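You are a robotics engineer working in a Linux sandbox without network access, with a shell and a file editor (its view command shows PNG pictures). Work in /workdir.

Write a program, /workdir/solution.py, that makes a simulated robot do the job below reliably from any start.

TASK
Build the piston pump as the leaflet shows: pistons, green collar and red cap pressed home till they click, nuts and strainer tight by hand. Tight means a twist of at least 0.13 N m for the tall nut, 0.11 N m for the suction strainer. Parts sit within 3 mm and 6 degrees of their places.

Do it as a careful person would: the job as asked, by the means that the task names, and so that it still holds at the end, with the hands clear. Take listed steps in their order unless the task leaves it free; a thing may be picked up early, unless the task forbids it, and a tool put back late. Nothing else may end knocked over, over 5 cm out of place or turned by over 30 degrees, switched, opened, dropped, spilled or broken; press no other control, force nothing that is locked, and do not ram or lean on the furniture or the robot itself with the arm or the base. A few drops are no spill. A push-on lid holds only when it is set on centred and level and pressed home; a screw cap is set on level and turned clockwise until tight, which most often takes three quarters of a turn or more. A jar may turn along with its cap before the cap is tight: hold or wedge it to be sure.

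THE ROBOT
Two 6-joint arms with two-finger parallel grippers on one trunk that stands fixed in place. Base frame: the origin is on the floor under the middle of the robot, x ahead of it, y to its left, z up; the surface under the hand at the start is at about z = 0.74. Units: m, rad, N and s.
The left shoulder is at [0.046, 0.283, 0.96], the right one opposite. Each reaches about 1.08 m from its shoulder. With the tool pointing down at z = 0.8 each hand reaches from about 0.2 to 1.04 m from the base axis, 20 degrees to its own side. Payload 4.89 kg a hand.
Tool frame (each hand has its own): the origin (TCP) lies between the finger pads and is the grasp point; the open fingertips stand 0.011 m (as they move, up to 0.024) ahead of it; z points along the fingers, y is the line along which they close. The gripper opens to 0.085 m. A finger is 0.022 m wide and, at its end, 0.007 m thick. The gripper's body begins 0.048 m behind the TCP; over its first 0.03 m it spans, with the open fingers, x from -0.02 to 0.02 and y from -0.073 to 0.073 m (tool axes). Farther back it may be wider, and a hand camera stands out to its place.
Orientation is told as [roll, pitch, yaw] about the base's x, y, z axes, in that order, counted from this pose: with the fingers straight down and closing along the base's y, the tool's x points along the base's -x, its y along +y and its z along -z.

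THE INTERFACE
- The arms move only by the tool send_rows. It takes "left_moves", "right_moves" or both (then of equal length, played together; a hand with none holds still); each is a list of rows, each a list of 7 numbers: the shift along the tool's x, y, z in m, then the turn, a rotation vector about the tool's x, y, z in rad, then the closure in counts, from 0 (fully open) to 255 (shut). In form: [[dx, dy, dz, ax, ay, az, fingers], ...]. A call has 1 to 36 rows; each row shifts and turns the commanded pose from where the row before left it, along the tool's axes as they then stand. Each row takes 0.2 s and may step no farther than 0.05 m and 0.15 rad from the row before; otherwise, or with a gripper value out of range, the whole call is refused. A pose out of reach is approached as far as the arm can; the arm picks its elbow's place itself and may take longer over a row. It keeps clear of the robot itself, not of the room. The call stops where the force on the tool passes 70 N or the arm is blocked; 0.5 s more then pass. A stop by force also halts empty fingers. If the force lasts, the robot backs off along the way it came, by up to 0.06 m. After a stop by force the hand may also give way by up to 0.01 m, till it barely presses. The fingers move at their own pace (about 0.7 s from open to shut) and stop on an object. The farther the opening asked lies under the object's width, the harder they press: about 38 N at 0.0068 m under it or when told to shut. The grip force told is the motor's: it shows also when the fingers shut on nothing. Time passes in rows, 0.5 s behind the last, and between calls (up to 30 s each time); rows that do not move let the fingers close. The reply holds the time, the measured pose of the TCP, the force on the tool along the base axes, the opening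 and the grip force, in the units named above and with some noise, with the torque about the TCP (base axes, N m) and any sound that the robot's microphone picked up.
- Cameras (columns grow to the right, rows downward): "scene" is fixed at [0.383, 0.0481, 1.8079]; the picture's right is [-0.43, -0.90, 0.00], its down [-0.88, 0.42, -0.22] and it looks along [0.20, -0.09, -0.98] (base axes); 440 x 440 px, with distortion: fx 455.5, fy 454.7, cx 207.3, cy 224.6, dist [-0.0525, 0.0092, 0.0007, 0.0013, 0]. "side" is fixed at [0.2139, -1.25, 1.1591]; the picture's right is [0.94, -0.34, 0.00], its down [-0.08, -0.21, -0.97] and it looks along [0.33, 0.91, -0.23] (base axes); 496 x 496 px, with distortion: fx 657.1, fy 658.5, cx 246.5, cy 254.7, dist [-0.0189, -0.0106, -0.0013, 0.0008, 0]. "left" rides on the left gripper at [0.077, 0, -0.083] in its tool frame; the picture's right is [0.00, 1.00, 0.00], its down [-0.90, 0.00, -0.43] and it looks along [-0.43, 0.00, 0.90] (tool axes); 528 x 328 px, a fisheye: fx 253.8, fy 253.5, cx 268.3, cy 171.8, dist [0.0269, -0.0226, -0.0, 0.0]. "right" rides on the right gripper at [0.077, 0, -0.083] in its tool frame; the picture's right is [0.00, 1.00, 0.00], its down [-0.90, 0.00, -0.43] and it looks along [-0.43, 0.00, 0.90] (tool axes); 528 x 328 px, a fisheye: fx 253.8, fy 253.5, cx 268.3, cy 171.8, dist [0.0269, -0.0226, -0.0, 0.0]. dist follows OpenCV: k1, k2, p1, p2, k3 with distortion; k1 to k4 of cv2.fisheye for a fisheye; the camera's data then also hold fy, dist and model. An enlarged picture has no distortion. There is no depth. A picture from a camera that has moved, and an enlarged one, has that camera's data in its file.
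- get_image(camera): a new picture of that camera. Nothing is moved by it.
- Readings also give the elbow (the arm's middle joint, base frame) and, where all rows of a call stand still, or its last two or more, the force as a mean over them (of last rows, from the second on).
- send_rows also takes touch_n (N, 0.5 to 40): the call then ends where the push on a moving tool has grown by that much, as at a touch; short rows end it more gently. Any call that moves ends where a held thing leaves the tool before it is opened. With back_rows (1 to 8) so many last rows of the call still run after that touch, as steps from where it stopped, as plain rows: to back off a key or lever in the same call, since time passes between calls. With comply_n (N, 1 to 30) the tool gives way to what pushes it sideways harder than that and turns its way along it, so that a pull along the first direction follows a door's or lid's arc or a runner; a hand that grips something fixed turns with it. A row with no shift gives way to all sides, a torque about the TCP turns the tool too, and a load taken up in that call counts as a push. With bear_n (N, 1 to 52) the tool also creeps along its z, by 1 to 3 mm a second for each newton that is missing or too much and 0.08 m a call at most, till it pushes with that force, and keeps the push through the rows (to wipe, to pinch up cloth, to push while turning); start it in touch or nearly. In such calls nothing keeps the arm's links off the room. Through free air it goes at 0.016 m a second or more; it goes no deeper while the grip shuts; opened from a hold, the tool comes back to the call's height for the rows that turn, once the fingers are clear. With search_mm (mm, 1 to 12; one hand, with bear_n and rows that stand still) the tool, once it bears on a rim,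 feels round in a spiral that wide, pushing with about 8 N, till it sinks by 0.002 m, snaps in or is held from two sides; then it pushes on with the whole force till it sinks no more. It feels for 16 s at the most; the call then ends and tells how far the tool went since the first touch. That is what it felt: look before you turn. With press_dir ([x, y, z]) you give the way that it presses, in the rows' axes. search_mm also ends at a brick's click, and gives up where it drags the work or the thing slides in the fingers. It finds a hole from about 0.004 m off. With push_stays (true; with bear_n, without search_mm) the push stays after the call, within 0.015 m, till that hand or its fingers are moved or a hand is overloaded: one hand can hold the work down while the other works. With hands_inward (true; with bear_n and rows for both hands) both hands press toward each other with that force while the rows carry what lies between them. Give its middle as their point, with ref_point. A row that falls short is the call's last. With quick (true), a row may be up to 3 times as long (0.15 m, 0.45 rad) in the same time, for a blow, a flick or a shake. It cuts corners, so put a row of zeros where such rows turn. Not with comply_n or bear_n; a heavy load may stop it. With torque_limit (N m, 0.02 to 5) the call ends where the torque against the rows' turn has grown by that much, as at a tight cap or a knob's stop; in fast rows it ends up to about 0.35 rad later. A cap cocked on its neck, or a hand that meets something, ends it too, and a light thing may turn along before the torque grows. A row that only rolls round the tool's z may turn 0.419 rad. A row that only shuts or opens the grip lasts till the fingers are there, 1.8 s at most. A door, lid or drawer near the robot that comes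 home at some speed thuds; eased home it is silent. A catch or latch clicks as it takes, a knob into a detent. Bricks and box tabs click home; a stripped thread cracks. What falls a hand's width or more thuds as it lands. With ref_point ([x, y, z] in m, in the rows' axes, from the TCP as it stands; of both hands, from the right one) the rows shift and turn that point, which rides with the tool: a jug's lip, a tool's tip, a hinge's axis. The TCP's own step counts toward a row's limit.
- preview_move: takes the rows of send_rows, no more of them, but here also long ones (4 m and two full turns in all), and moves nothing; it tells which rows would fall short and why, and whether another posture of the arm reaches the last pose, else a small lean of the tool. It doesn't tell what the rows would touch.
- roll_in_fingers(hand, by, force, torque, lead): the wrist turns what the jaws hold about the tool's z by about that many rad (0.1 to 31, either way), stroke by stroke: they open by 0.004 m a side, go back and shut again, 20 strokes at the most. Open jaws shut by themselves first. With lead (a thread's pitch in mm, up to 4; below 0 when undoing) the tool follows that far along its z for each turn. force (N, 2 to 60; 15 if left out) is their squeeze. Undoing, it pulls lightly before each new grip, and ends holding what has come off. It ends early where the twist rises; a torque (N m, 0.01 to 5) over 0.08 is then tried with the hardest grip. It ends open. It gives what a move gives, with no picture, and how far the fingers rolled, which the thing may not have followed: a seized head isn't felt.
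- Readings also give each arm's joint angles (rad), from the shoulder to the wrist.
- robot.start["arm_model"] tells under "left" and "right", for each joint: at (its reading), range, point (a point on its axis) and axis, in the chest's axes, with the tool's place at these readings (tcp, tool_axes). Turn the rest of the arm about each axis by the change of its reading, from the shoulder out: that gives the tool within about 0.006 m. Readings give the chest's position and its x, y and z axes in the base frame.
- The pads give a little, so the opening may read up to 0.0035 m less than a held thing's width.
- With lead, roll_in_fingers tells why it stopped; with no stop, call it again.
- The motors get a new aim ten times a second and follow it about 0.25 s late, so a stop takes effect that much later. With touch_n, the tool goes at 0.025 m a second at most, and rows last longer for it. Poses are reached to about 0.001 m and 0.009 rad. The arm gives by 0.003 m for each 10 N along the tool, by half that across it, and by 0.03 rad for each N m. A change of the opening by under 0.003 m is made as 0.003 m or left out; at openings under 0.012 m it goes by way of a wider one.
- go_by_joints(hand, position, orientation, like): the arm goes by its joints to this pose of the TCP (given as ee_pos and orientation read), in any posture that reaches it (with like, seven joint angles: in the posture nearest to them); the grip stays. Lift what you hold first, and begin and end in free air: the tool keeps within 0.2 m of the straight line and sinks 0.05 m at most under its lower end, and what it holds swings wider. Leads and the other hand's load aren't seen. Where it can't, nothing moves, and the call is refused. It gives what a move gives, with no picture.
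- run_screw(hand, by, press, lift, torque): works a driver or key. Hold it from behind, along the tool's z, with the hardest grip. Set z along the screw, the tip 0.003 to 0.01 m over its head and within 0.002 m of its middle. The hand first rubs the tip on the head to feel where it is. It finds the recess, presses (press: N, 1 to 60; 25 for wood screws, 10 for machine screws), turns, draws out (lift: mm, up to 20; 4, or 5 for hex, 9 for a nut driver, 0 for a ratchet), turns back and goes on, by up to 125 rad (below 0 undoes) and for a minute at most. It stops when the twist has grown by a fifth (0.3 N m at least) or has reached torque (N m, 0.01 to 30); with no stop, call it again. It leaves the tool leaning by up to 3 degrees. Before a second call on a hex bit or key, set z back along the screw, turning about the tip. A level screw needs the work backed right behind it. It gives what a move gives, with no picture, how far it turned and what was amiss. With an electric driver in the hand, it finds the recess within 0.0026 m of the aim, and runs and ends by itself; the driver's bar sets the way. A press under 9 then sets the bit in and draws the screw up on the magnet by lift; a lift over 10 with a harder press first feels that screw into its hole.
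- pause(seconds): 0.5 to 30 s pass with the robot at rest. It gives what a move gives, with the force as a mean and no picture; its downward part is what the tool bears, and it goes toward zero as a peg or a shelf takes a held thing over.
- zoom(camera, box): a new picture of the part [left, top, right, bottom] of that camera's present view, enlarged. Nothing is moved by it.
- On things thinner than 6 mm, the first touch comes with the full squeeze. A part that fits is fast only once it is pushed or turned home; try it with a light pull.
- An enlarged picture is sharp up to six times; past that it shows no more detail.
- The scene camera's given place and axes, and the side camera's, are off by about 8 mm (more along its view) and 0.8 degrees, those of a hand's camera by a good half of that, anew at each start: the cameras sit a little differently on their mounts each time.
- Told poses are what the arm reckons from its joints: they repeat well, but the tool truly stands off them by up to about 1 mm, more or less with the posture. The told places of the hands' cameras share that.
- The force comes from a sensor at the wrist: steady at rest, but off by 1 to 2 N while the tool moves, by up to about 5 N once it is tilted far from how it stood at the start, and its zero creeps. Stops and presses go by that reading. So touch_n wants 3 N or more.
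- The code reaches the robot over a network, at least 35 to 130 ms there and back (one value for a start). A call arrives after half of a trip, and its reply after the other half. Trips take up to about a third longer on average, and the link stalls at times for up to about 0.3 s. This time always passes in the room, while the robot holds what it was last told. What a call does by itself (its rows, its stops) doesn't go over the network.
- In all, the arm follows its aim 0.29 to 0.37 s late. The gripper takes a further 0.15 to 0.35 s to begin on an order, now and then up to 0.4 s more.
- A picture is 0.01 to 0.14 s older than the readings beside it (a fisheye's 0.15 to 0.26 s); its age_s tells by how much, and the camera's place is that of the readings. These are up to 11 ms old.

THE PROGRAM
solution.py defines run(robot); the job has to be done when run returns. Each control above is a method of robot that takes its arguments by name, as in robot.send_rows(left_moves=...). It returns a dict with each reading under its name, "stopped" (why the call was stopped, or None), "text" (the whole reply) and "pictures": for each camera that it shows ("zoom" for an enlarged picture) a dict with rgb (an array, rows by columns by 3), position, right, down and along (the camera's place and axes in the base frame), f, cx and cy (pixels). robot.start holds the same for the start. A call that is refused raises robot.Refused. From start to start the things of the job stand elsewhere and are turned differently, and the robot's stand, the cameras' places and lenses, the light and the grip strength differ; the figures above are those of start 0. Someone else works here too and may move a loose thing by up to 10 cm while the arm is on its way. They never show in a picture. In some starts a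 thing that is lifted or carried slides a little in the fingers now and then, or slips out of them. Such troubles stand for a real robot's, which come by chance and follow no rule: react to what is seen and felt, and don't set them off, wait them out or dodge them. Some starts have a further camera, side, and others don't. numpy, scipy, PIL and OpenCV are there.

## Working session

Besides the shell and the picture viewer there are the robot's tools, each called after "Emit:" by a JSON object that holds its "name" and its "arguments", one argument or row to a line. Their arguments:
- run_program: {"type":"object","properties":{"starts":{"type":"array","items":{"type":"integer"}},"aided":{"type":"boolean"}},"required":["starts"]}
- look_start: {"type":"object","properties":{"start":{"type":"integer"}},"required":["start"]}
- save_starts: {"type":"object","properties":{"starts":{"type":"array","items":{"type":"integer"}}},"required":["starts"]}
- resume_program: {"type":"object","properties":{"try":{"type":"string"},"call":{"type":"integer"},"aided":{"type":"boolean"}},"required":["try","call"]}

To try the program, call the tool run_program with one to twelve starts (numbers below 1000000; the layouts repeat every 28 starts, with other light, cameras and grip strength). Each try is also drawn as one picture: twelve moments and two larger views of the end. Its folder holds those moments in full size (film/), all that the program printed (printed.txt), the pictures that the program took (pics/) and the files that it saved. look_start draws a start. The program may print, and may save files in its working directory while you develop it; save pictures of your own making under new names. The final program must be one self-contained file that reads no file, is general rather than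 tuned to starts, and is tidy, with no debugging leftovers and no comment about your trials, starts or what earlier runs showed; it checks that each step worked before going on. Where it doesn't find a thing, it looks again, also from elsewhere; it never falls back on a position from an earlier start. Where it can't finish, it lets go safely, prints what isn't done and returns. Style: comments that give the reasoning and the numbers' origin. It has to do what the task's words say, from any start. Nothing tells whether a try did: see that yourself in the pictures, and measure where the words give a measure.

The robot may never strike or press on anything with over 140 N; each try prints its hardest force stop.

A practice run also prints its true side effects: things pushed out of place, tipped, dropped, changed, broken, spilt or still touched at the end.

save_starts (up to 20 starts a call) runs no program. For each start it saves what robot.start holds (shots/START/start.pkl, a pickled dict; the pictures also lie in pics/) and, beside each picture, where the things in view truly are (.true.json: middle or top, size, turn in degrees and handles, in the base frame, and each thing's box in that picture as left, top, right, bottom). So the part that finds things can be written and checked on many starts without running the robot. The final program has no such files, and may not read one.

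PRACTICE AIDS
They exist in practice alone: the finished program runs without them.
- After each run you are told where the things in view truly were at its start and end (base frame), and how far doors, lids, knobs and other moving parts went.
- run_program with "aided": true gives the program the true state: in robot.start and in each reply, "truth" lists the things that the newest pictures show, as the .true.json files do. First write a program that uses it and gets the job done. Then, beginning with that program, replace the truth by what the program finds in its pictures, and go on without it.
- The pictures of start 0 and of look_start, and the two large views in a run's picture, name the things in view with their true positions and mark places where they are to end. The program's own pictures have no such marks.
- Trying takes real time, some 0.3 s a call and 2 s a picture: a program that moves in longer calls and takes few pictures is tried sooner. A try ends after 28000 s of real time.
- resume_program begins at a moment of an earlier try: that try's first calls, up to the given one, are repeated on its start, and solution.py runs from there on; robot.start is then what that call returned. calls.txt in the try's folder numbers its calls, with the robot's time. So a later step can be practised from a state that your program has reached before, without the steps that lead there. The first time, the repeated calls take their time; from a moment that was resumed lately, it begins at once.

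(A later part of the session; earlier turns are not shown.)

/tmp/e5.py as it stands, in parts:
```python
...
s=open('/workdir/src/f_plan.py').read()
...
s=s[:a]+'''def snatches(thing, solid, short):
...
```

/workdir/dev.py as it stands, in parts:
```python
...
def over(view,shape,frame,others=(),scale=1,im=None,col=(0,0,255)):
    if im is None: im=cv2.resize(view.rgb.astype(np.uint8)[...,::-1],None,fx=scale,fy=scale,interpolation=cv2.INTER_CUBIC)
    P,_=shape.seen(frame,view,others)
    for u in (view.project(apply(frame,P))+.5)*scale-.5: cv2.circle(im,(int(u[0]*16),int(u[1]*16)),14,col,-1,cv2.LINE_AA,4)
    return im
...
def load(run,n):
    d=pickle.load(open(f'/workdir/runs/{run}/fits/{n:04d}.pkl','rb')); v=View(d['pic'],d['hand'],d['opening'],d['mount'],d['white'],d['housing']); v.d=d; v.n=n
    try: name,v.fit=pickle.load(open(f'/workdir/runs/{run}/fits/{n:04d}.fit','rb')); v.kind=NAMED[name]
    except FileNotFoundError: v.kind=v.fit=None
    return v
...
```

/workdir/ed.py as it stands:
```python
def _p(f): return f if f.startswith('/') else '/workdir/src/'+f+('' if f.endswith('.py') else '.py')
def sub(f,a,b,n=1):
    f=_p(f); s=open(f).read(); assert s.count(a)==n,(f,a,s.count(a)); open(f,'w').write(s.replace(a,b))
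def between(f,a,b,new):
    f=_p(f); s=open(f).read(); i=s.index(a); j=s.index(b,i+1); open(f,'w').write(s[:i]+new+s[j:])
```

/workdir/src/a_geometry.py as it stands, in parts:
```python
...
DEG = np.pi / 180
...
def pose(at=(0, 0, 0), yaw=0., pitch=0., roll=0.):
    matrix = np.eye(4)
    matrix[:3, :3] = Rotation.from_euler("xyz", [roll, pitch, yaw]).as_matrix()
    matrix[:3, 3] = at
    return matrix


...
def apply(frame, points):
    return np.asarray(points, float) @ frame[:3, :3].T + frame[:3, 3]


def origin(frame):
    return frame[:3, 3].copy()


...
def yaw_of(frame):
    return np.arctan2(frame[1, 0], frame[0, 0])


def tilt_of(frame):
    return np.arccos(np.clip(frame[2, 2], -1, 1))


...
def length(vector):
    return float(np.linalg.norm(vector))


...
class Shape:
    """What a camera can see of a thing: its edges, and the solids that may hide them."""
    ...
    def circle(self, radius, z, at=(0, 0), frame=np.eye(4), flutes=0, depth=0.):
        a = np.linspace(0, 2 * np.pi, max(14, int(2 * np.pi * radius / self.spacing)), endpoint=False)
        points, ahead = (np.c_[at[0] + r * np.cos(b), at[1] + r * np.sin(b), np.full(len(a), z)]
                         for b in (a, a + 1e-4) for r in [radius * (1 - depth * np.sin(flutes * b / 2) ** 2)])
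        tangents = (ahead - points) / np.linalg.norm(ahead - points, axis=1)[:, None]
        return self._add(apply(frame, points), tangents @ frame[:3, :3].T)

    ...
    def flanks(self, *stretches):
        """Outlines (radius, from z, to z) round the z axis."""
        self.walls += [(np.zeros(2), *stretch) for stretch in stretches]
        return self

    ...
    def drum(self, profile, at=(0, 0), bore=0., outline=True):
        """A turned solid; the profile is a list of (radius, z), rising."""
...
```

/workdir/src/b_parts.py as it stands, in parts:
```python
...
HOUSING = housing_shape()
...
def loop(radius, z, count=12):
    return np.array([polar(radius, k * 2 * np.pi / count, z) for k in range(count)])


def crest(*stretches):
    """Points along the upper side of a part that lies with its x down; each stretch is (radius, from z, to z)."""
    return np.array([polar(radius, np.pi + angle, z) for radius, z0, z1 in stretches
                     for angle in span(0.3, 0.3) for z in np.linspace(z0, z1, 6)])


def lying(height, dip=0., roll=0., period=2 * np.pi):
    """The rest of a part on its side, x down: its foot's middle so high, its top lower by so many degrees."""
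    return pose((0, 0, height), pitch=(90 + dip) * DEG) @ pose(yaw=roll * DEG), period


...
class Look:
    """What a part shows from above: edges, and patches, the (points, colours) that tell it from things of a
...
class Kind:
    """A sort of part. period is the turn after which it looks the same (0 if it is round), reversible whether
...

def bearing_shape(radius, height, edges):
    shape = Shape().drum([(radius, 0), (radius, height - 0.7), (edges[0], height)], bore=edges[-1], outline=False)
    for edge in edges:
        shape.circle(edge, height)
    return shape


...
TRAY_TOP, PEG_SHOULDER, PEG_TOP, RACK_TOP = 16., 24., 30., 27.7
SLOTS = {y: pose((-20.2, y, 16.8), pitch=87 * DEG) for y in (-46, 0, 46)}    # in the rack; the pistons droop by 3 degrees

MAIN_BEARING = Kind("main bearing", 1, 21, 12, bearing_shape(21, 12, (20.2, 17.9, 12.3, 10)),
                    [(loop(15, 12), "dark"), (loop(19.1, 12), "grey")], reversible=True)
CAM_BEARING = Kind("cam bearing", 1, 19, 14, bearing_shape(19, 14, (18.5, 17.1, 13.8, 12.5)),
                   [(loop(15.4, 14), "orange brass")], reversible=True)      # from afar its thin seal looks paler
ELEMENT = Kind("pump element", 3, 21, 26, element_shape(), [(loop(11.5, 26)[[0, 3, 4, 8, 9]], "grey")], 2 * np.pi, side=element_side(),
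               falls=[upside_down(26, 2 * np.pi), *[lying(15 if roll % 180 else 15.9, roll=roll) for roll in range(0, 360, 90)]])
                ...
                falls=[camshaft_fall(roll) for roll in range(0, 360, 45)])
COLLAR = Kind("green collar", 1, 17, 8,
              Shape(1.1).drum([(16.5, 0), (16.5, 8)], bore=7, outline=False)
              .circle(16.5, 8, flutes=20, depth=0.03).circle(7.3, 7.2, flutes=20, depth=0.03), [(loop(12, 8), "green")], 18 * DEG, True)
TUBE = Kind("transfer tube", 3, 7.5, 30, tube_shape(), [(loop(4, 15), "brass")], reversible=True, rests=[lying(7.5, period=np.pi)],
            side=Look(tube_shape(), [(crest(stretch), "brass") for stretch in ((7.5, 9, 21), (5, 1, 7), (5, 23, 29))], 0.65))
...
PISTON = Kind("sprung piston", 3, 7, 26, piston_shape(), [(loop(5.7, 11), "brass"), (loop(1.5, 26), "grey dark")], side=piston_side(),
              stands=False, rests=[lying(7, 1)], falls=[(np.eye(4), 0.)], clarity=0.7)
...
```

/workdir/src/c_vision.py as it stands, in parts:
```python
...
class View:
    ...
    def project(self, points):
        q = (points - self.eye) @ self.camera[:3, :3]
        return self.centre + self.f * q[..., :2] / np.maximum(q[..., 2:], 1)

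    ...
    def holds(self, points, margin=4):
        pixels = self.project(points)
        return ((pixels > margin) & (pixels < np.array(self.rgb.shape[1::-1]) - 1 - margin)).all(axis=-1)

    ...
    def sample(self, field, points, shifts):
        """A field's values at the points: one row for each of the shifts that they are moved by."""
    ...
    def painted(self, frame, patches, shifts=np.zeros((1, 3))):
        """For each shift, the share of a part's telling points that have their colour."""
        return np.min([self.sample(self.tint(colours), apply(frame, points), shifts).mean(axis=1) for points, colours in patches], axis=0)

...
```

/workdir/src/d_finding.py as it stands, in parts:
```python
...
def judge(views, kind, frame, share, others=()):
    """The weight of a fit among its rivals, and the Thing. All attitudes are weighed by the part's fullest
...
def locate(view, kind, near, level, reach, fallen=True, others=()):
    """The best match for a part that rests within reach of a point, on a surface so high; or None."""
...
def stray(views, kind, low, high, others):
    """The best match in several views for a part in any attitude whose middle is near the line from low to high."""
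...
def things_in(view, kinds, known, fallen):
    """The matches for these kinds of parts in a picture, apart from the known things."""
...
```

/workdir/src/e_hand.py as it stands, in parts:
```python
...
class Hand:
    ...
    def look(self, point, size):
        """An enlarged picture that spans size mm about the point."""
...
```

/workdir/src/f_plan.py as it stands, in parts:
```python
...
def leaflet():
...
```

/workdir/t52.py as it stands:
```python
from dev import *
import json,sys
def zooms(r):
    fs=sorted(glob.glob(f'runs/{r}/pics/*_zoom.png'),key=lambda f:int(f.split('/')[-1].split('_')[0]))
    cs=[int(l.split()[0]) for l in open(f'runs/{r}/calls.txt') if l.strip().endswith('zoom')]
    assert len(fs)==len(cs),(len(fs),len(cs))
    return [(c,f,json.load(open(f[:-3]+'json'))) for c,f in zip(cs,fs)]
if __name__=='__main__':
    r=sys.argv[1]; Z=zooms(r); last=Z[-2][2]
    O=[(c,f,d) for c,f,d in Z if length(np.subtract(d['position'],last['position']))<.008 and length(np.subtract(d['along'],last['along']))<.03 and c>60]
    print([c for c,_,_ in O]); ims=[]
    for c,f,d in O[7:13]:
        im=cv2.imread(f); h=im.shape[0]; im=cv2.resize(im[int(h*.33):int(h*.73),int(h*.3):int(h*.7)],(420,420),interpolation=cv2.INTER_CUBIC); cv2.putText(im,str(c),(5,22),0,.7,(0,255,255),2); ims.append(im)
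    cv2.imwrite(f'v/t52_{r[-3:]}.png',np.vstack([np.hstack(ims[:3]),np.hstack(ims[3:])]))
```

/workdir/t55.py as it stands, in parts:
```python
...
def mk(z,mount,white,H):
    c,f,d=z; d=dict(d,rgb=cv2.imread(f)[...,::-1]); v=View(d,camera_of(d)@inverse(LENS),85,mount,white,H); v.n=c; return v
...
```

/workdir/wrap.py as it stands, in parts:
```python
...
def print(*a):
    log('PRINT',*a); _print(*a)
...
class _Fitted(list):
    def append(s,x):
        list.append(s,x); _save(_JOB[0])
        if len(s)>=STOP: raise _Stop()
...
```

```bash
cd /workdir && cp -r src bak/src_l && python3 - <<'E'
from ed import *
sub('b_parts','''def bearing_shape(radius, height, edges):
    shape = Shape().drum([(radius, 0), (radius, height - 0.7), (edges[0], height)], bore=edges[-1], outline=False)
    for edge in edges:
        shape.circle(edge, height)
    return shape
''','''def bearing(name, radius, height, edges, paint):
    """edges are the radii of its races' rims. Standing on its rim it needs both faces in its model: one alone,
    seen edge-on, is a line that any straight edge would match."""
    top, side = (Shape().drum([(radius, 0), (radius, height - 0.7), (edges[0], height)], bore=edges[-1], outline=False) for _ in "ts")
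    for edge in edges:
        top.circle(edge, height)
        side.circle(edge, height).circle(edge, 0)
    side = Look(side.flanks((radius, 1, height - 1)), [(crest((radius, 2, height - 2)), "grey dark")], 0.9)
    return Kind(name, 1, radius, height, top, paint, reversible=True, side=side, falls=[lying(radius, period=np.pi)])


def collar_shape(*faces):
    shape = Shape(1.1).drum([(16.5, 0), (16.5, 8)], bore=7, outline=False)
    for z in faces:
        shape.circle(16.5, z, flutes=20, depth=0.03).circle(7.3, np.clip(z, 0.8, 7.2), flutes=20, depth=0.03)
    return shape
''')
sub('b_parts','''MAIN_BEARING = Kind("main bearing", 1, 21, 12, bearing_shape(21, 12, (20.2, 17.9, 12.3, 10)),
                    [(loop(15, 12), "dark"), (loop(19.1, 12), "grey")], reversible=True)
CAM_BEARING = Kind("cam bearing", 1, 19, 14, bearing_shape(19, 14, (18.5, 17.1, 13.8, 12.5)),
                   [(loop(15.4, 14), "orange brass")], reversible=True)      # from afar its thin seal looks paler
''','''MAIN_BEARING = bearing("main bearing", 21, 12, (20.2, 17.9, 12.3, 10), [(loop(15, 12), "dark"), (loop(19.1, 12), "grey")])
# From afar this one's thin seal looks paler than orange.
CAM_BEARING = bearing("cam bearing", 19, 14, (18.5, 17.1, 13.8, 12.5), [(loop(15.4, 14), "orange brass")])
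''')
sub('b_parts','''COLLAR = Kind("green collar", 1, 17, 8,
              Shape(1.1).drum([(16.5, 0), (16.5, 8)], bore=7, outline=False)
              .circle(16.5, 8, flutes=20, depth=0.03).circle(7.3, 7.2, flutes=20, depth=0.03), [(loop(12, 8), "green")], 18 * DEG, True)
''','''COLLAR = Kind("green collar", 1, 17, 8, collar_shape(8), [(loop(12, 8), "green")], 18 * DEG, True, falls=[lying(16.3, period=np.pi)],
              side=Look(collar_shape(0, 8).flanks((16.3, 1, 7)), [(crest((16.3, 2, 6)), "green")], 0.9))
''')
E
cat > t56.py <<'E'
from t55 import *
import os
def cases():
    for f in sorted(glob.glob('runs/*/fits/*.stray')):
        ns,name,low,high,oth=pickle.load(open(f,'rb')); run=f.split('/')[1]
        yield run,ns,name,low,high,oth
def get(run,ns,oth):
    vs=[load(run,n) for n in ns]
    return vs,[(NAMED[k].shape if k else HOUSING,w) for k,w in oth]
def paint(vs,t): return [round(float(v.painted(t.frame,t.kind.look(t.frame).patches)[0]),2) for v in vs]
if __name__=='__main__':
    part=int(sys.argv[1]); C=pickle.load(open('c533.pkl','rb')); Z={z[0]:z for z in zooms('057_start533')}; S=leaflet(); todo=[]
    for c in (342,351,380,330):
        cs,side,low,high=pickle.load(open(f'c533_{c}.pkl','rb')); H=C[side][2]
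        todo.append(('533',cs,CAM_BEARING,low,high,[mk(Z[c],*C[side]) for c in cs],[(HOUSING,H),*[(s.kind.shape,H@s.place) for s in S[:8]]]))
    for run,ns,name,low,high,oth in cases():
        if NAMED[name] in (CAM_BEARING,MAIN_BEARING,COLLAR) and not (run=='041_start36' and ns[0]>430): todo.append((run,ns,NAMED[name],low,high,*get(run,ns,oth)))
    for run,ns,kind,low,high,vs,oth in todo[part::2]:
        t0=time.time(); t=stray(vs,kind,low,high,oth)
        print(run,ns[0],kind.name,t and (round(float(t.quality),2),t.middle-origin(vs[0].housing),round(tilt_of(t.frame)/DEG),paint(vs,t)),round(time.time()-t0),flush=True)
        if t: cv2.imwrite(f'v/t56_{run}_{ns[0]}.png',np.hstack([cv2.resize(over(v,kind.look(t.frame).shape,t.frame,oth),(450,450)) for v in vs]))
E
export OMP_NUM_THREADS=1 OPENBLAS_NUM_THREADS=1; (python3 t56.py 0 > o0.txt 2>&1 & python3 t56.py 1 > o1.txt 2>&1; wait); sort o0.txt o1.txt
```

```text
028_start30 1612 green collar (0.81, array([-90.73, 225.55,  30.22]), 0, [1.0, 1.0, 1.0]) 6
028_start30 1854 cam bearing (0.21, array([ 1.11,  1.48, 19.25]), 1, [0.0, 0.0, 0.0]) 10
028_start30 1863 cam bearing (0.76, array([-32.56, 239.27,  18.34]), 90, [1.0, 1.0, 1.0]) 10
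034_start81 315 cam bearing (0.89, array([-14.72, 390.72,   7.11]), 0, [1.0, 1.0, 1.0]) 9
034_start81 425 green collar None 5
034_start81 437 green collar (0.24, array([-18.52,  -0.85,  51.75]), 90, [0.94, 0.08, 0.17]) 7
034_start81 446 green collar (0.21, array([ -8.21,  46.82, 102.22]), 90, [0.0, 1.0, 0.0]) 7
034_start81 455 green collar (0.32, array([26.14, 30.96, 98.11]), 90, [0.0, 0.0, 0.0]) 7
034_start81 493 green collar None 5
034_start81 505 green collar (0.21, array([-33.73,  -0.8 , 107.23]), 68, [0.0, 0.0, 0.0]) 7
034_start81 514 green collar (0.38, array([-14.83,  56.13,  44.12]), 73, [0.0, 0.0, 0.0]) 7
034_start81 523 green collar (0.25, array([24.47, 33.53, 89.12]), 90, [0.0, 0.0, 0.0]) 7
034_start81 535 green collar (0.29, array([-53.58,  36.87,  81.92]), 56, [0.0, 0.0, 0.0]) 7
034_start81 544 green collar (0.29, array([-68.23, -26.98,  70.11]), 91, [0.0, 0.0, 0.0]) 8
040_start36 383 green collar (0.83, array([22.83, 26.67, 47.71]), 36, [0.97, 0.83, 1.0]) 7
041_start36 365 green collar (0.26, array([ 2.64, 23.04, 96.39]), 55, [0.67, 0.0, 0.0]) 7
041_start36 378 green collar (0.35, array([ 2.95, 32.87, 94.29]), 58, [0.17, 0.0, 0.0]) 8
041_start36 387 green collar (0.26, array([-21.18,  -1.36,  93.72]), 57, [0.01, 0.0, 0.0]) 8
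041_start36 396 green collar (0.27, array([ -2.07, -17.33,  75.89]), 90, [0.0, 0.0, 0.0]) 8
041_start36 408 green collar (0.28, array([-53.88,  36.52,  79.59]), 55, [0.0, 0.0, 0.0]) 8
041_start36 417 green collar (0.83, array([22.89, 26.69, 47.27]), 35, [1.0, 0.67, 1.0]) 7
043_start36 365 green collar (0.59, array([-45.34,  -3.71,  50.33]), 88, [0.73, 1.0, 0.89]) 63
044_start42 94 main bearing (0.73, array([-2.59, 20.  , 40.39]), 1, [1.0, 1.0, 1.0]) 9
533 330 cam bearing (0.28, array([-165.82,  -76.96,   21.04]), 91, [1.0, 1.0, 0.98]) 7
533 342 cam bearing (0.26, array([-62.15,  23.91,  70.34]), 89, [1.0, 1.0, 1.0]) 8
533 351 cam bearing (0.24, array([-58.71, -33.09,  49.66]), 82, [1.0, 1.0, 1.0]) 8
533 380 cam bearing (0.31, array([-61.77,  21.97,  70.23]), 88, [1.0, 1.0, 1.0]) 8
```

```bash
cd /workdir && cat > t57.py <<'E'
from t56 import *
for run,ns,name,low,high,oth in cases():
    vs,oth=get(run,ns,oth)
    if vs[0].fit is None or NAMED[name] in (CAM_BEARING,COLLAR): continue
    t=judge(vs,NAMED[name],vs[0].fit,0,oth)[1]
    line=[l for l in open(f'runs/{run}/log.txt') if f'STRAY@{ns}' in l][0]; q=float(line.split(' q ')[1].split()[0])
    if q>.36: print(run,ns[0],name,q,t.middle-origin(vs[0].housing),round(tilt_of(t.frame)/DEG),paint(vs,t))
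cv2.imwrite('v/t57.png',np.vstack([cv2.imread(f) for f in ('v/t56_043_start36_365.png','v/t56_028_start30_1863.png')]))
E
python3 t57.py
```

```text
028_start30 577 camshaft 0.82 [99.93 36.87 17.43] 78 [1.0, 1.0, 1.0]
029_start58 596 tall nut 0.7 [  22.72 -242.1    24.56] 89 [1.0, 1.0, 1.0]
035_start51 231 sprung piston 0.38 [ -2.8   47.24 110.54] 143 [0.0, 0.0, 0.0]
035_start51 275 sprung piston 0.42 [-56.89 -21.28  87.87] 176 [0.0, 0.0, 0.0]
035_start51 413 sprung piston 0.38 [27.47  9.61 46.88] 177 [0.0, 0.5, 0.0]
035_start51 543 sprung piston 0.38 [  3.99 -59.04 115.37] 159 [0.0, 0.0, 0.0]
035_start51 579 sprung piston 0.37 [31.59  8.74 48.88] 161 [0.0, 0.17, 0.0]
036_start35 227 sprung piston 0.51 [ 87.39 268.66  13.85] 3 [0.75, 0.65, 0.67]
036_start35 250 sprung piston 0.43 [-10.55  56.01 107.02] 165 [0.0, 0.0, 0.0]
036_start35 371 sprung piston 0.6 [ 87.58 268.15  15.69] 2 [0.73, 0.51, 0.67]
036_start35 392 sprung piston 0.57 [ 87.31 267.8   15.51] 2 [0.72, 0.5, 0.67]
036_start35 415 sprung piston 0.42 [-10.57  55.89 107.3 ] 164 [0.0, 0.0, 0.0]
036_start35 424 sprung piston 0.47 [35.04 31.2  96.85] 91 [0.0, 0.54, 0.0]
036_start35 531 sprung piston 0.62 [ 87.28 267.89  15.31] 3 [0.73, 0.5, 0.67]
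043_start36 463 transfer tube 0.99 [41.96 35.4  41.4 ] 89 [0.22, 0.67, 0.41]
044_start42 94 main bearing 0.74 [-2.54 19.97 40.35] 1 [1.0, 1.0, 1.0]
044_start42 195 pump element 0.67 [-144.67  -85.9    12.34] 1 [1.0, 1.0, 1.0]
044_start42 300 sprung piston 0.84 [-6.6  -1.48 29.78] 162 [0.0, 0.0, 0.0]
044_start42 327 sprung piston 0.95 [-5.38 -1.01 28.03] 164 [0.0, 0.0, 0.0]
044_start42 351 sprung piston 0.52 [ 0.96 -3.8  38.82] 78 [0.0, 0.0, 0.06]
044_start42 393 sprung piston 0.63 [-8.68 -0.19 30.93] 147 [0.0, 0.0, 0.0]
044_start42 421 sprung piston 0.56 [-7.05 -3.5  33.37] 162 [0.0, 0.0, 0.0]
044_start42 519 sprung piston 0.45 [-236.87  188.04    5.12] 98 [0.0, 0.0, 0.0]
044_start42 629 sprung piston 0.5 [44.18 36.49 38.06] 91 [0.0, 0.0, 0.0]
044_start43 451 suction strainer 0.79 [225.01  -1.91  17.09] 91 [1.0, 0.44, 0.7]
```

View /workdir/v/t57.png

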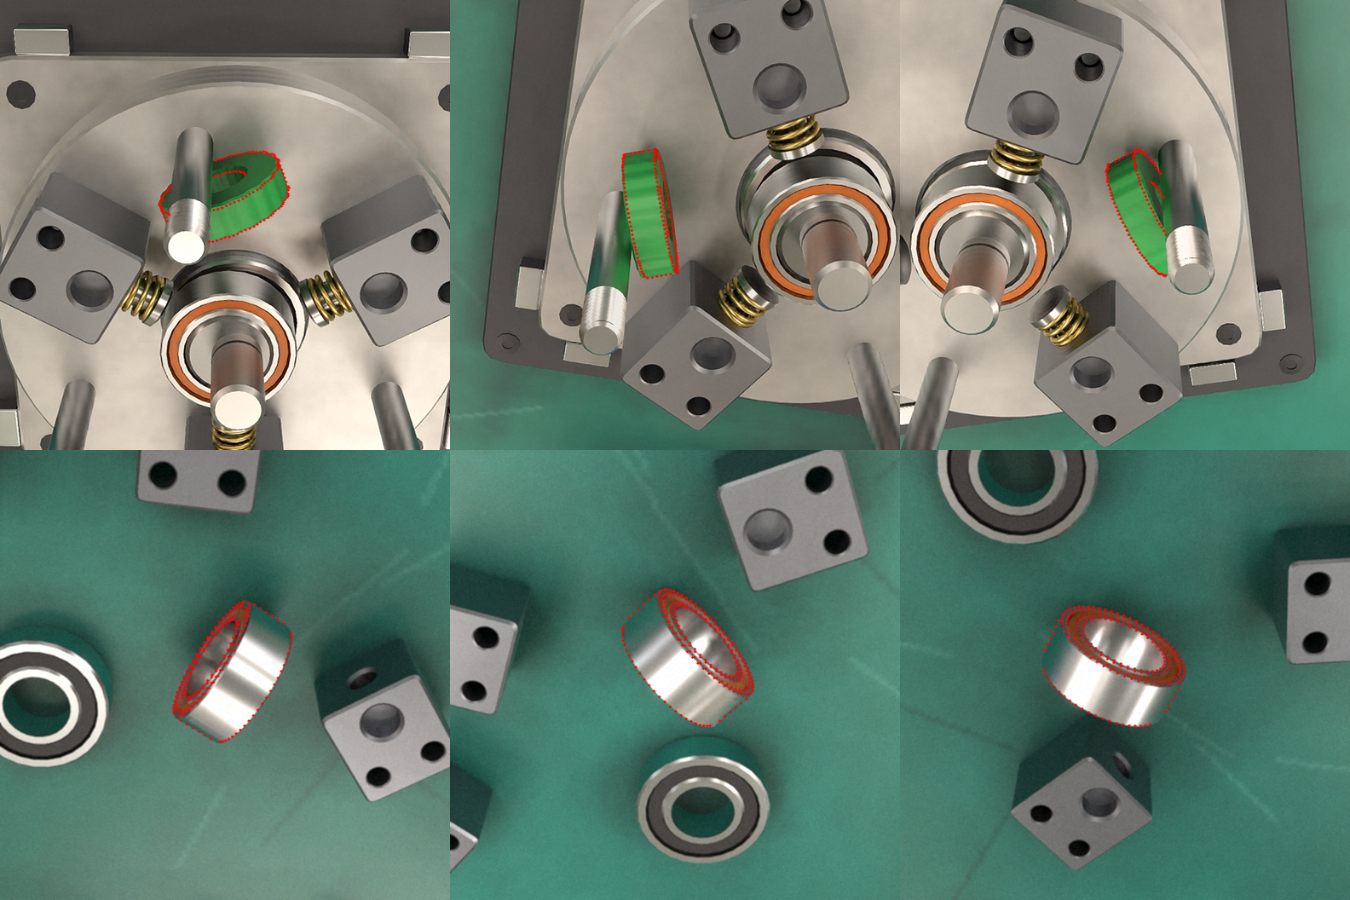

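```bash
cd /workdir && cat > t58.py <<'E'
from t56 import *
S=leaflet()
def show(t,v): return t and (t.kind.name,round(float(t.quality),2),np.round(t.middle-origin(v.housing),1),round(tilt_of(t.frame)/DEG),round(yaw_of(t.frame@pose(pitch=-90*DEG))/DEG) if tilt_of(t.frame)>1 else '')
for run,ns,kind,at,level in (('043_start36',(365,368,371),COLLAR,(-45,-4,50),34),('028_start30',(1863,1866,1869),CAM_BEARING,(-32.5,239,19),0)):
    for n in ns:
        v=load(run,n); t0=time.time(); t=locate(v,kind,origin(v.housing)+at,level,10); print(run,n,show(t,v),round(time.time()-t0,1))
# surveys
for n in sorted(int(f[-8:-4]) for f in glob.glob('runs/028_start30/fits/*.pkl')):
    if 1835<n<1863:
        v=load('028_start30',n)
        if v.scale>.6:
            t0=time.time(); T=things_in(v,[CAM_BEARING],[apply(v.housing,HOUSING.points)],True); print('028',n,v.holds(origin(v.housing)+(-32.5,239,19)),[show(t,v) for t in T],round(time.time()-t0,1))
C=pickle.load(open('c533.pkl','rb'))
for z in zooms('057_start533'):
    if z[0]>320:
        v=mk(z,*C['right'])
        if v.scale>.6 and v.holds(np.array([530,-416,759.])):
            t0=time.time(); T=things_in(v,[CAM_BEARING],[apply(v.housing,HOUSING.points)],True); print('533',z[0],v.project(np.array([530,-416,759.])),[show(t,v) for t in T],round(time.time()-t0,1))
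print(np.array([530,-416,759.])-origin(C['right'][2]))
E
python3 t58.py
```

```text
043_start36 365 ('green collar', 0.54, array([-45. ,  -4.5,  50.3]), 90, 88) 0.3
043_start36 368 ('green collar', 0.67, array([-45.3,  -3.4,  50.3]), 90, 21) 0.3
043_start36 371 ('green collar', 0.45, array([-44.9,  -3.6,  50.3]), 90, 19) 0.3
028_start30 1863 ('cam bearing', 0.74, array([-32.7, 239.3,  19. ]), 90, 56) 0.3
028_start30 1866 ('cam bearing', 0.78, array([-32.5, 239.5,  19. ]), 90, 55) 0.3
028_start30 1869 ('cam bearing', 0.78, array([-32.8, 239. ,  19. ]), 90, 55) 0.3
028 1848 True [('cam bearing', 0.4, array([-106.7,  157.1,   19. ]), 90, 55), ('cam bearing', 0.6, array([-105.8,  233.1,   19. ]), 90, -7), ('cam bearing', 0.73, array([-33.4, 239.1,  19. ]), 90, 54), ('cam bearing', 0.36, array([-17.5, 173.3,  19. ]), 90, 77), ('cam bearing', 0.36, array([-12. , 290.6,  19. ]), 90, 85)] 1.1
028 1851 True [('cam bearing', 0.56, array([-113.4,  168.4,   19. ]), 90, -33), ('cam bearing', 0.38, array([-92.9, 234.9,  19. ]), 90, 59), ('cam bearing', 0.76, array([-33.3, 239.5,  19. ]), 90, 55), ('cam bearing', 0.5, array([-16.3, 184.5,  19. ]), 90, 34)] 0.8
533 371 [ 19.64 282.76] [('cam bearing', 0.36, array([-218. , -114.8,   19. ]), 90, -35), ('cam bearing', 0.41, array([-163.5,  -72.7,   19. ]), 90, -20)] 0.6
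[-104.18 -202.3    18.01]
```

```bash
cd /workdir && sed -i 's/v.painted(t.frame,t.kind.look(t.frame).patches)/v.painted(t.frame,t.kind.look(t.frame).patches[:1])/' t56.py && python3 t57.py && cat > t59.py <<'E'
from t56 import *
import random
random.seed(1); fs=sorted(glob.glob('runs/0[345]*/fits/*.fit')); by={}
for f in fs:
    name,fit=pickle.load(open(f,'rb')); by.setdefault(name,[]).append((f.split('/')[1],int(f[-8:-4])))
part=int(sys.argv[1])
if part==0:
  for kind in (MAIN_BEARING,CAM_BEARING,COLLAR):
    out=[]
    for run,n in random.sample(by[kind.name],min(45,len(by[kind.name]))):
        v=load(run,n); m=apply(v.fit,kind.middle)
        if abs(m[2]-v.housing[2,3]-kind.height/2)>2 or tilt_of(v.fit)>.1: continue
        old=judge([v],kind,v.fit,0)[1].quality
        t=locate(v,kind,m+(2,1,0),0,10)
        if not t or length(t.middle-m)>.3 or tilt_of(t.frame)>.1: print('DIFF',kind.name,run,n,t and (t.quality,t.middle-m,tilt_of(t.frame)/DEG),old)
        else: out.append(t.quality)
    print(kind.name,len(out),np.sort(out))
else:
  for name in by:
    if name in ('piston rack',"nuts' tray"): continue
    for kind in (MAIN_BEARING,CAM_BEARING,COLLAR):
        out=[]
        for run,n in random.sample(by[name],min(8,len(by[name]))) if name!=kind.name else ():
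            v=load(run,n); t=locate(v,kind,apply(v.fit,NAMED[name].middle),0,10); out.append(t.quality if t and tilt_of(t.frame)>1 else 0)
        if out: print(name,'as on-rim',kind.name,np.sort(out)[::-1][:4])
E
export OMP_NUM_THREADS=1 OPENBLAS_NUM_THREADS=1; (python3 t59.py 0 > o0.txt 2>&1 & python3 t59.py 1 > o1.txt 2>&1; wait); cat o0.txt o1.txt
```

```text
028_start30 577 camshaft 0.82 [99.93 36.87 17.43] 78 [1.0, 1.0, 1.0]
029_start58 596 tall nut 0.7 [  22.72 -242.1    24.56] 89 [1.0, 1.0, 1.0]
035_start51 231 sprung piston 0.38 [ -2.8   47.24 110.54] 143 [0.0, 0.0, 0.0]
035_start51 275 sprung piston 0.42 [-56.89 -21.28  87.87] 176 [0.0, 0.0, 0.0]
035_start51 413 sprung piston 0.38 [27.47  9.61 46.88] 177 [0.0, 0.5, 0.0]
035_start51 543 sprung piston 0.38 [  3.99 -59.04 115.37] 159 [0.0, 0.0, 0.0]
035_start51 579 sprung piston 0.37 [31.59  8.74 48.88] 161 [0.0, 0.17, 0.0]
036_start35 227 sprung piston 0.51 [ 87.39 268.66  13.85] 3 [0.75, 0.65, 0.67]
036_start35 250 sprung piston 0.43 [-10.55  56.01 107.02] 165 [0.0, 0.0, 0.0]
036_start35 371 sprung piston 0.6 [ 87.58 268.15  15.69] 2 [0.73, 0.51, 0.67]
036_start35 392 sprung piston 0.57 [ 87.31 267.8   15.51] 2 [0.72, 0.5, 0.67]
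036_start35 415 sprung piston 0.42 [-10.57  55.89 107.3 ] 164 [0.0, 0.0, 0.0]
036_start35 424 sprung piston 0.47 [35.04 31.2  96.85] 91 [0.0, 0.54, 0.0]
036_start35 531 sprung piston 0.62 [ 87.28 267.89  15.31] 3 [0.73, 0.5, 0.67]
043_start36 463 transfer tube 0.99 [41.96 35.4  41.4 ] 89 [0.67, 0.67, 0.58]
044_start42 94 main bearing 0.74 [-2.54 19.97 40.35] 1 [1.0, 1.0, 1.0]
044_start42 195 pump element 0.67 [-144.67  -85.9    12.34] 1 [1.0, 1.0, 1.0]
044_start42 300 sprung piston 0.84 [-6.6  -1.48 29.78] 162 [0.0, 0.0, 0.0]
044_start42 327 sprung piston 0.95 [-5.38 -1.01 28.03] 164 [0.0, 0.0, 0.0]
044_start42 351 sprung piston 0.52 [ 0.96 -3.8  38.82] 78 [0.0, 0.0, 0.06]
044_start42 393 sprung piston 0.63 [-8.68 -0.19 30.93] 147 [0.0, 0.0, 0.0]
044_start42 421 sprung piston 0.56 [-7.05 -3.5  33.37] 162 [0.0, 0.0, 0.0]
044_start42 519 sprung piston 0.45 [-236.87  188.04    5.12] 98 [0.0, 0.0, 0.0]
044_start42 629 sprung piston 0.5 [44.18 36.49 38.06] 91 [0.0, 0.0, 0.0]
044_start43 451 suction strainer 0.79 [225.01  -1.91  17.09] 91 [1.0, 1.0, 1.0]
main bearing 19 [0.92 0.93 0.94 0.94 0.95 0.95 0.95 0.96 0.96 0.96 0.97 0.97 0.97 0.97 0.97 0.97 0.98 0.98 0.98]
cam bearing 21 [0.84 0.91 0.91 0.93 0.95 0.95 0.95 0.95 0.95 0.96 0.96 0.96 0.97 0.97 0.97 0.97 0.97 0.97 0.97 0.98 0.98]
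green collar 5 [0.8  0.86 0.88 0.9  0.9 ]
main bearing as on-rim cam bearing [0.41 0.28 0.22 0.22]
main bearing as on-rim green collar [0.29 0.27 0.25 0.  ]
pump element as on-rim main bearing [0.28 0.19 0.14 0.13]
pump element as on-rim cam bearing [0.3  0.22 0.21 0.19]
pump element as on-rim green collar [0 0 0 0]
camshaft as on-rim main bearing [0.41 0.4  0.39 0.39]
camshaft as on-rim cam bearing [0.47 0.46 0.44 0.44]
camshaft as on-rim green collar [0 0 0 0]
cam bearing as on-rim main bearing [0 0 0 0]
cam bearing as on-rim green collar [0.35 0.32 0.3  0.3 ]
green collar as on-rim main bearing [0.48 0.41 0.34 0.28]
green collar as on-rim cam bearing [0.58 0.49 0.43 0.43]
transfer tube as on-rim main bearing [0.32 0.21 0.21 0.19]
transfer tube as on-rim cam bearing [0.72 0.48 0.3  0.  ]
transfer tube as on-rim green collar [0.3 0.  0.  0. ]
collector ring as on-rim main bearing [0.5  0.48 0.33 0.  ]
collector ring as on-rim cam bearing [0.5  0.36 0.33 0.25]
collector ring as on-rim green collar [0 0 0 0]
tall nut as on-rim main bearing [0.25 0.2  0.15 0.  ]
tall nut as on-rim cam bearing [0.26 0.21 0.2  0.18]
tall nut as on-rim green collar [0 0 0 0]
red cap as on-rim main bearing [0 0 0 0]
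red cap as on-rim cam bearing [0 0 0 0]
red cap as on-rim green collar [0 0 0 0]
suction strainer as on-rim main bearing [0.37 0.34 0.34 0.32]
suction strainer as on-rim cam bearing [0.4  0.36 0.35 0.28]
suction strainer as on-rim green collar [0 0 0 0]
sprung piston as on-rim main bearing [0.53 0.51 0.5  0.35]
sprung piston as on-rim cam bearing [0.45 0.41 0.4  0.36]
sprung piston as on-rim green collar [0 0 0 0]
```

```bash
cd /workdir && cat > t60.py <<'E'
from t56 import *
import random
random.seed(1); fs=sorted(glob.glob('runs/0[345]*/fits/*.fit')); by={}
for f in fs:
    name,fit=pickle.load(open(f,'rb')); by.setdefault(name,[]).append((f.split('/')[1],int(f[-8:-4])))
ims=[]
for name in ('transfer tube','green collar'):
    res=[]
    for run,n in random.sample(by[name],min(40,len(by[name]))):
        v=load(run,n); t=locate(v,CAM_BEARING,apply(v.fit,NAMED[name].middle),0,10)
        if t and tilt_of(t.frame)>1: res.append((t.quality,run,n,v,t))
    res.sort(key=lambda r:-r[0]); print(name,[(round(float(r[0]),2),r[1],r[2]) for r in res[:6]])
    ims+=[cv2.resize(over(r[3],CAM_BEARING.side.shape,r[4].frame),(450,450)) for r in res[:3]]
for n in (629,632,635):
    v=load('044_start42',n); ims.append(cv2.resize(over(v,PISTON.side.shape,v.fit),(450,450)))
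cv2.imwrite('v/t60.png',np.vstack([np.hstack(ims[i:i+3]) for i in (0,3,6)]))
E
python3 t60.py
```

```text
transfer tube [(0.73, '043_start36', 586), (0.69, '043_start36', 550), (0.58, '043_start36', 577), (0.48, '043_start36', 623), (0.45, '043_start36', 466), (0.41, '043_start36', 544)]
green collar [(0.62, '034_start81', 541), (0.58, '043_start36', 371), (0.57, '041_start36', 489), (0.56, '041_start36', 492), (0.55, '034_start81', 458), (0.49, '041_start36', 617)]
```

View /workdir/v/t60.png

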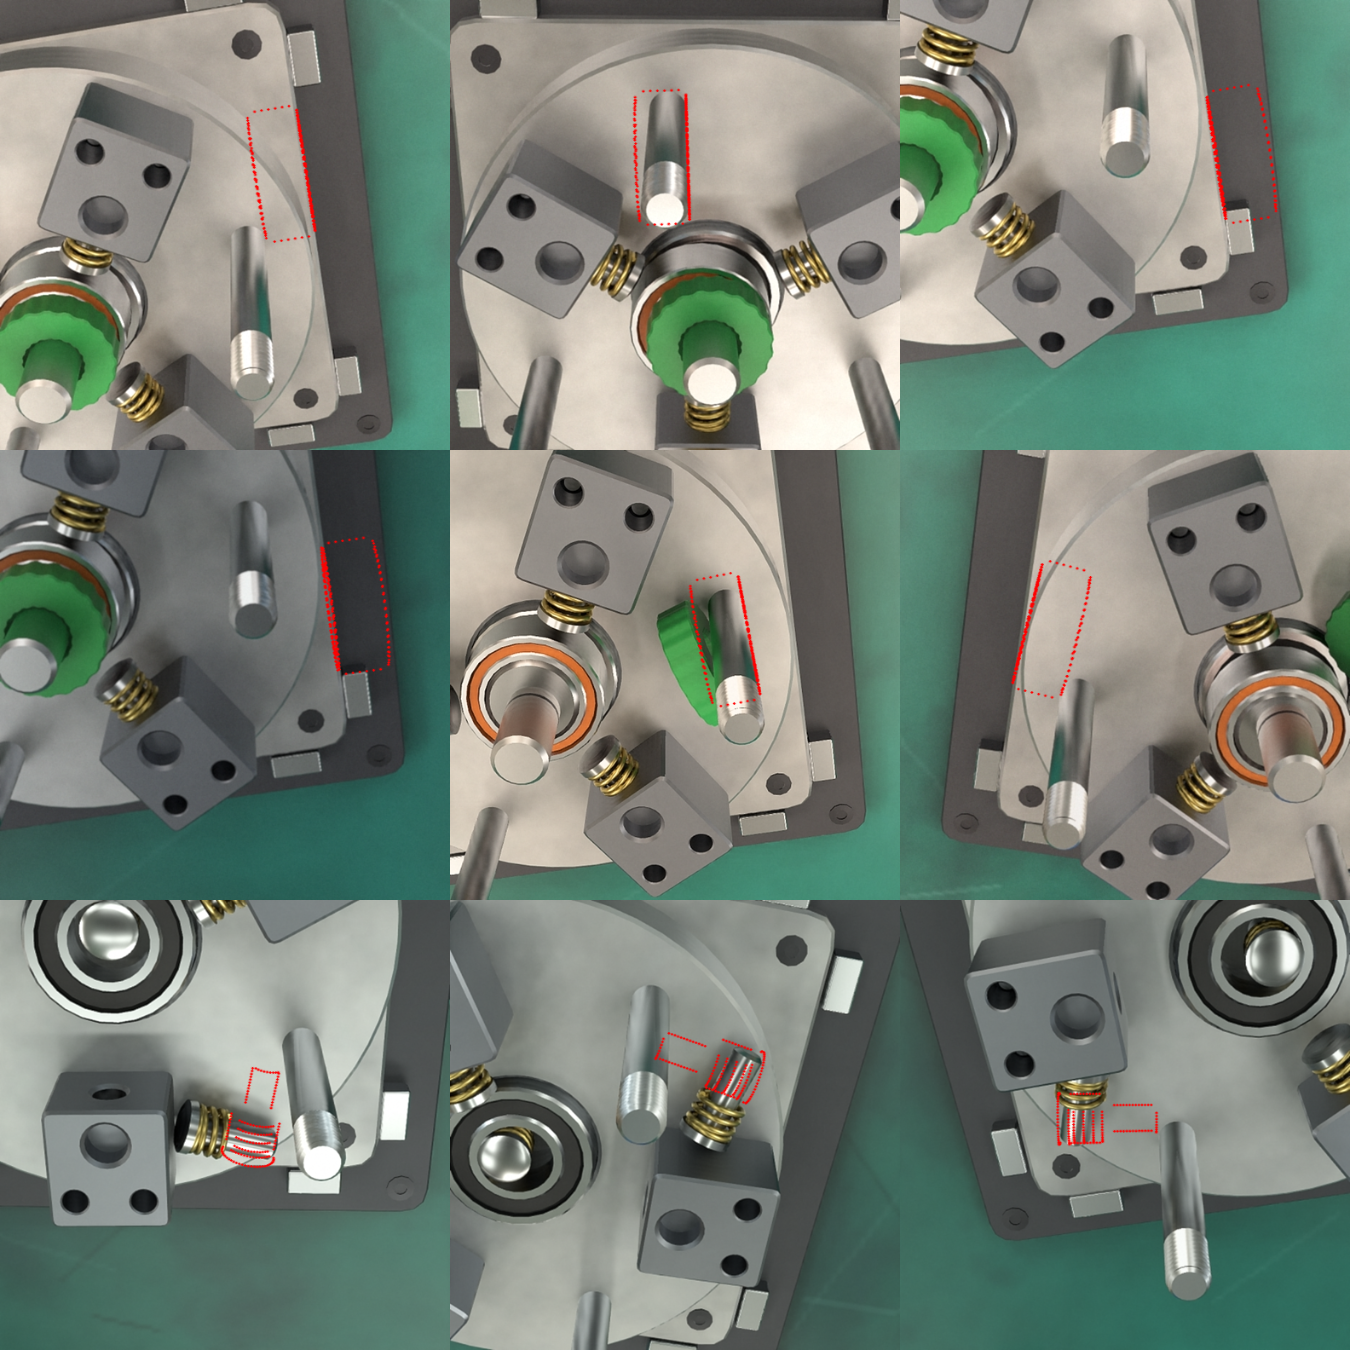

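```bash
cd /workdir && python3 - <<'E'
from ed import *
sub('b_parts','''    """edges are the radii of its races' rims. Standing on its rim it needs both faces in its model: one alone,
    seen edge-on, is a line that any straight edge would match."""
    top, side = (Shape().drum([(radius, 0), (radius, height - 0.7), (edges[0], height)], bore=edges[-1], outline=False) for _ in "ts")
    for edge in edges:
        top.circle(edge, height)
        side.circle(edge, height).circle(edge, 0)
    side = Look(side.flanks((radius, 1, height - 1)), [(crest((radius, 2, height - 2)), "grey dark")], 0.9)
''','''    """edges are the radii of its races' rims."""
    top = Shape().drum([(radius, 0), (radius, height - 0.7), (edges[0], height)], bore=edges[-1], outline=False)
    side = Shape().drum([(radius, 0), (radius, height)], bore=edges[-1])
    for edge in edges:
        top.circle(edge, height)
        side.circle(edge, SUNK).circle(edge, height - SUNK)
    side = Look(side, [(crest((radius, 2, height - 2)), "grey dark")], 0.9)
''')
sub('b_parts','''def collar_shape(*faces):
    shape = Shape(1.1).drum([(16.5, 0), (16.5, 8)], bore=7, outline=False)
    for z in faces:
        shape.circle(16.5, z, flutes=20, depth=0.03).circle(7.3, np.clip(z, 0.8, 7.2), flutes=20, depth=0.03)
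    return shape
''','''def collar_shape(*faces):
    shape = Shape(1.1).drum([(16.5, 0), (16.5, 8)], bore=7, outline=len(faces) > 1)
    for z in faces:
        shape.circle(16.5, z, flutes=20, depth=0.03).circle(7.3, np.clip(z, 0.8, 7.2), flutes=20, depth=0.03)
    return shape
''')
sub('b_parts','collar_shape(0, 8).flanks((16.3, 1, 7)), [(crest((16.3, 2, 6)), "green")], 0.9)','collar_shape(SUNK, 8 - SUNK), [(crest((16.3, 2, 6)), "green")], 0.8)')
sub('b_parts','''SLOTS = {''','''# Seen edge-on, the circles on a face fall into one line, which any straight edge would match. Drawn this far
# under the face, they are hidden then.
SUNK = 0.45
SLOTS = {''')
E
sed -i 's/\[(0.73.*//' t60.py
cat > t61.py <<'E'
from t56 import *
for run,ns,name,low,high,oth in cases():
    if name==PISTON.name and (run,ns[0]) in [('044_start42',n) for n in (300,351,393,421,519,629)]+[('036_start35',n) for n in (227,250,392,424)]+[('035_start51',275)]:
        vs,oth=get(run,ns,oth); t=stray(vs,PISTON,low,high,oth)
        print(run,ns[0],t and (round(float(t.quality),2),t.middle-origin(vs[0].housing),round(tilt_of(t.frame)/DEG),paint(vs,t)),flush=True)
        if t: cv2.imwrite(f'v/t61_{run}_{ns[0]}.png',np.hstack([cv2.resize(over(v,PISTON.look(t.frame).shape,t.frame,oth),(450,450)) for v in vs]))
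E
export OMP_NUM_THREADS=1 OPENBLAS_NUM_THREADS=1; ( (python3 t58.py; python3 t60.py; python3 t59.py 0; python3 t56.py 0) > o0.txt 2>&1 & (python3 t61.py; python3 t56.py 1) > o1.txt 2>&1; wait); cat o0.txt o1.txt
```

```text
043_start36 365 ('green collar', 0.45, array([-45. ,  -4.9,  50.3]), 90, -92) 0.3
043_start36 368 ('green collar', 0.54, array([-46.1,  -3.9,  50.3]), 90, 21) 0.3
043_start36 371 ('green collar', 0.53, array([-44.7,  -3. ,  50.3]), 90, 21) 0.3
028_start30 1863 ('cam bearing', 0.68, array([-32.8, 239.1,  19. ]), 90, 54) 0.3
028_start30 1866 ('cam bearing', 0.66, array([-32.4, 239.6,  19. ]), 90, 57) 0.3
028_start30 1869 ('cam bearing', 0.63, array([-32.7, 238.9,  19. ]), 90, 54) 0.3
028 1848 True [('cam bearing', 0.46, array([-99.8, 157.4,  19. ]), 90, -31), ('cam bearing', 0.35, array([-105.6,  239.1,   19. ]), 90, -7), ('cam bearing', 0.71, array([-33.5, 238.9,  19. ]), 90, 54), ('cam bearing', 0.35, array([-11. , 290.4,  19. ]), 90, 81)] 1.0
028 1851 True [('cam bearing', 0.4, array([-110.2,  176. ,   19. ]), 90, -29), ('cam bearing', 0.36, array([-93. , 233.7,  19. ]), 90, 58), ('cam bearing', 0.75, array([-33.4, 239.3,  19. ]), 90, 55), ('cam bearing', 0.51, array([-16.5, 184.5,  19. ]), 90, 35)] 0.8
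533 371 [ 19.64 282.76] [] 0.4
[-104.18 -202.3    18.01]
transfer tube [(0.46, '043_start36', 577), (0.46, '043_start36', 550), (0.44, '043_start36', 466), (0.44, '043_start36', 586), (0.42, '043_start36', 623), (0.33, '043_start36', 611)]
green collar [(0.48, '034_start81', 541), (0.42, '041_start36', 522), (0.41, '034_start81', 526), (0.41, '041_start36', 489), (0.41, '034_start81', 458), (0.41, '041_start36', 641)]
main bearing 19 [0.92 0.93 0.94 0.94 0.95 0.95 0.95 0.96 0.96 0.96 0.97 0.97 0.97 0.97 0.97 0.97 0.98 0.98 0.98]
cam bearing 21 [0.84 0.91 0.91 0.93 0.95 0.95 0.95 0.95 0.95 0.96 0.96 0.96 0.97 0.97 0.97 0.97 0.97 0.97 0.97 0.98 0.98]
green collar 5 [0.8  0.86 0.88 0.9  0.9 ]
533 342 cam bearing (0.14, array([-38.35,  33.62,  50.92]), 107, [1.0, 1.0, 1.0]) 8
533 380 cam bearing (0.17, array([-67.14,  21.  , 108.44]), 71, [1.0, 0.94, 0.0]) 8
028_start30 1612 green collar (0.81, array([-90.73, 225.55,  30.22]), 0, [1.0, 1.0, 1.0]) 6
028_start30 1863 cam bearing (0.65, array([-32.34, 239.33,  18.11]), 89, [1.0, 1.0, 1.0]) 10
034_start81 425 green collar None 6
034_start81 446 green collar (0.28, array([-13.94,  54.27,  47.23]), 72, [0.0, 0.0, 0.0]) 7
034_start81 493 green collar None 6
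034_start81 514 green collar (0.3, array([-14.13,  54.16,  47.23]), 72, [0.0, 0.0, 0.0]) 7
034_start81 535 green collar (0.2, array([-36.89,  33.3 ,  44.19]), 73, [0.0, 0.0, 0.0]) 7
040_start36 383 green collar (0.83, array([22.83, 26.67, 47.71]), 36, [0.97, 0.83, 1.0]) 8
041_start36 378 green collar (0.29, array([ 1.14, 31.58, 97.05]), 70, [0.3, 0.0, 0.0]) 8
041_start36 396 green collar (0.21, array([ -2.98, -31.62,  90.15]), 56, [0.0, 0.0, 0.0]) 8
041_start36 417 green collar (0.8, array([22.93, 26.64, 47.36]), 36, [1.0, 0.75, 1.0]) 7
043_start36 391 green collar (0.91, array([-62.91,  11.71,  38.38]), 0, [1.0, 1.0, 0.75]) 7
035_start51 275 (0.42, array([-56.89, -21.28,  87.87]), 176, [0.0, 0.0, 0.0])
036_start35 227 (0.81, array([ 87.54, 268.33,  12.79]), 1, [0.75, 0.67, 0.68])
036_start35 250 (0.43, array([-10.55,  56.01, 107.02]), 165, [0.0, 0.0, 0.0])
036_start35 392 (0.77, array([ 87.52, 268.04,  12.22]), 0, [0.75, 0.68, 0.7])
036_start35 424 (0.47, array([35.04, 31.2 , 96.85]), 91, [0.0, 0.54, 0.0])
044_start42 300 (0.84, array([-6.6 , -1.48, 29.78]), 162, [0.0, 0.0, 0.0])
044_start42 351 (0.52, array([ 0.96, -3.8 , 38.82]), 78, [0.0, 0.0, 0.06])
044_start42 393 (0.63, array([-8.68, -0.19, 30.93]), 147, [0.0, 0.0, 0.0])
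044_start42 421 (0.56, array([-7.05, -3.5 , 33.37]), 162, [0.0, 0.0, 0.0])
044_start42 519 (0.45, array([-236.87,  188.04,    5.12]), 98, [0.0, 0.0, 0.0])
044_start42 629 (0.5, array([44.18, 36.49, 38.06]), 91, [0.0, 0.0, 0.0])
533 351 cam bearing (0.22, array([-58.3, -27.9,  56.6]), 70, [1.0, 1.0, 1.0]) 8
533 330 cam bearing (0.22, array([-157.44,  -77.66,   29.34]), 10, [0.0, 0.0, 0.0]) 7
028_start30 1854 cam bearing (0.21, array([ 1.11,  1.48, 19.25]), 1, [0.0, 0.0, 0.0]) 10
034_start81 315 cam bearing (0.89, array([-14.72, 390.72,   7.11]), 0, [1.0, 1.0, 1.0]) 10
034_start81 437 green collar (0.25, array([-28.06,   6.82,  69.13]), 71, [0.0, 0.0, 0.0]) 8
034_start81 455 green collar (0.26, array([ 25.7 ,  37.31, 102.05]), 91, [0.0, 0.0, 0.0]) 7
034_start81 505 green collar (0.22, array([-33.34,  -0.97, 107.42]), 71, [0.0, 0.0, 0.0]) 7
034_start81 523 green collar (0.27, array([ 25.36,  38.1 , 100.54]), 91, [0.0, 0.0, 0.0]) 7
034_start81 544 green collar (0.26, array([-68.57, -28.23,  67.42]), 90, [0.0, 0.0, 0.0]) 8
041_start36 365 green collar (0.26, array([ 2.64, 23.04, 96.39]), 55, [0.67, 0.0, 0.0]) 6
041_start36 387 green collar (0.26, array([-21.18,  -1.36,  93.72]), 57, [0.01, 0.0, 0.0]) 7
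041_start36 408 green collar (0.16, array([-37.63,  33.72,  44.87]), 73, [0.0, 0.0, 0.0]) 8
043_start36 365 green collar (0.53, array([-45.45,  -3.74,  50.85]), 86, [0.78, 1.0, 0.9]) 8
044_start42 94 main bearing (0.73, array([-2.52, 19.98, 40.35]), 1, [1.0, 1.0, 1.0]) 9
```

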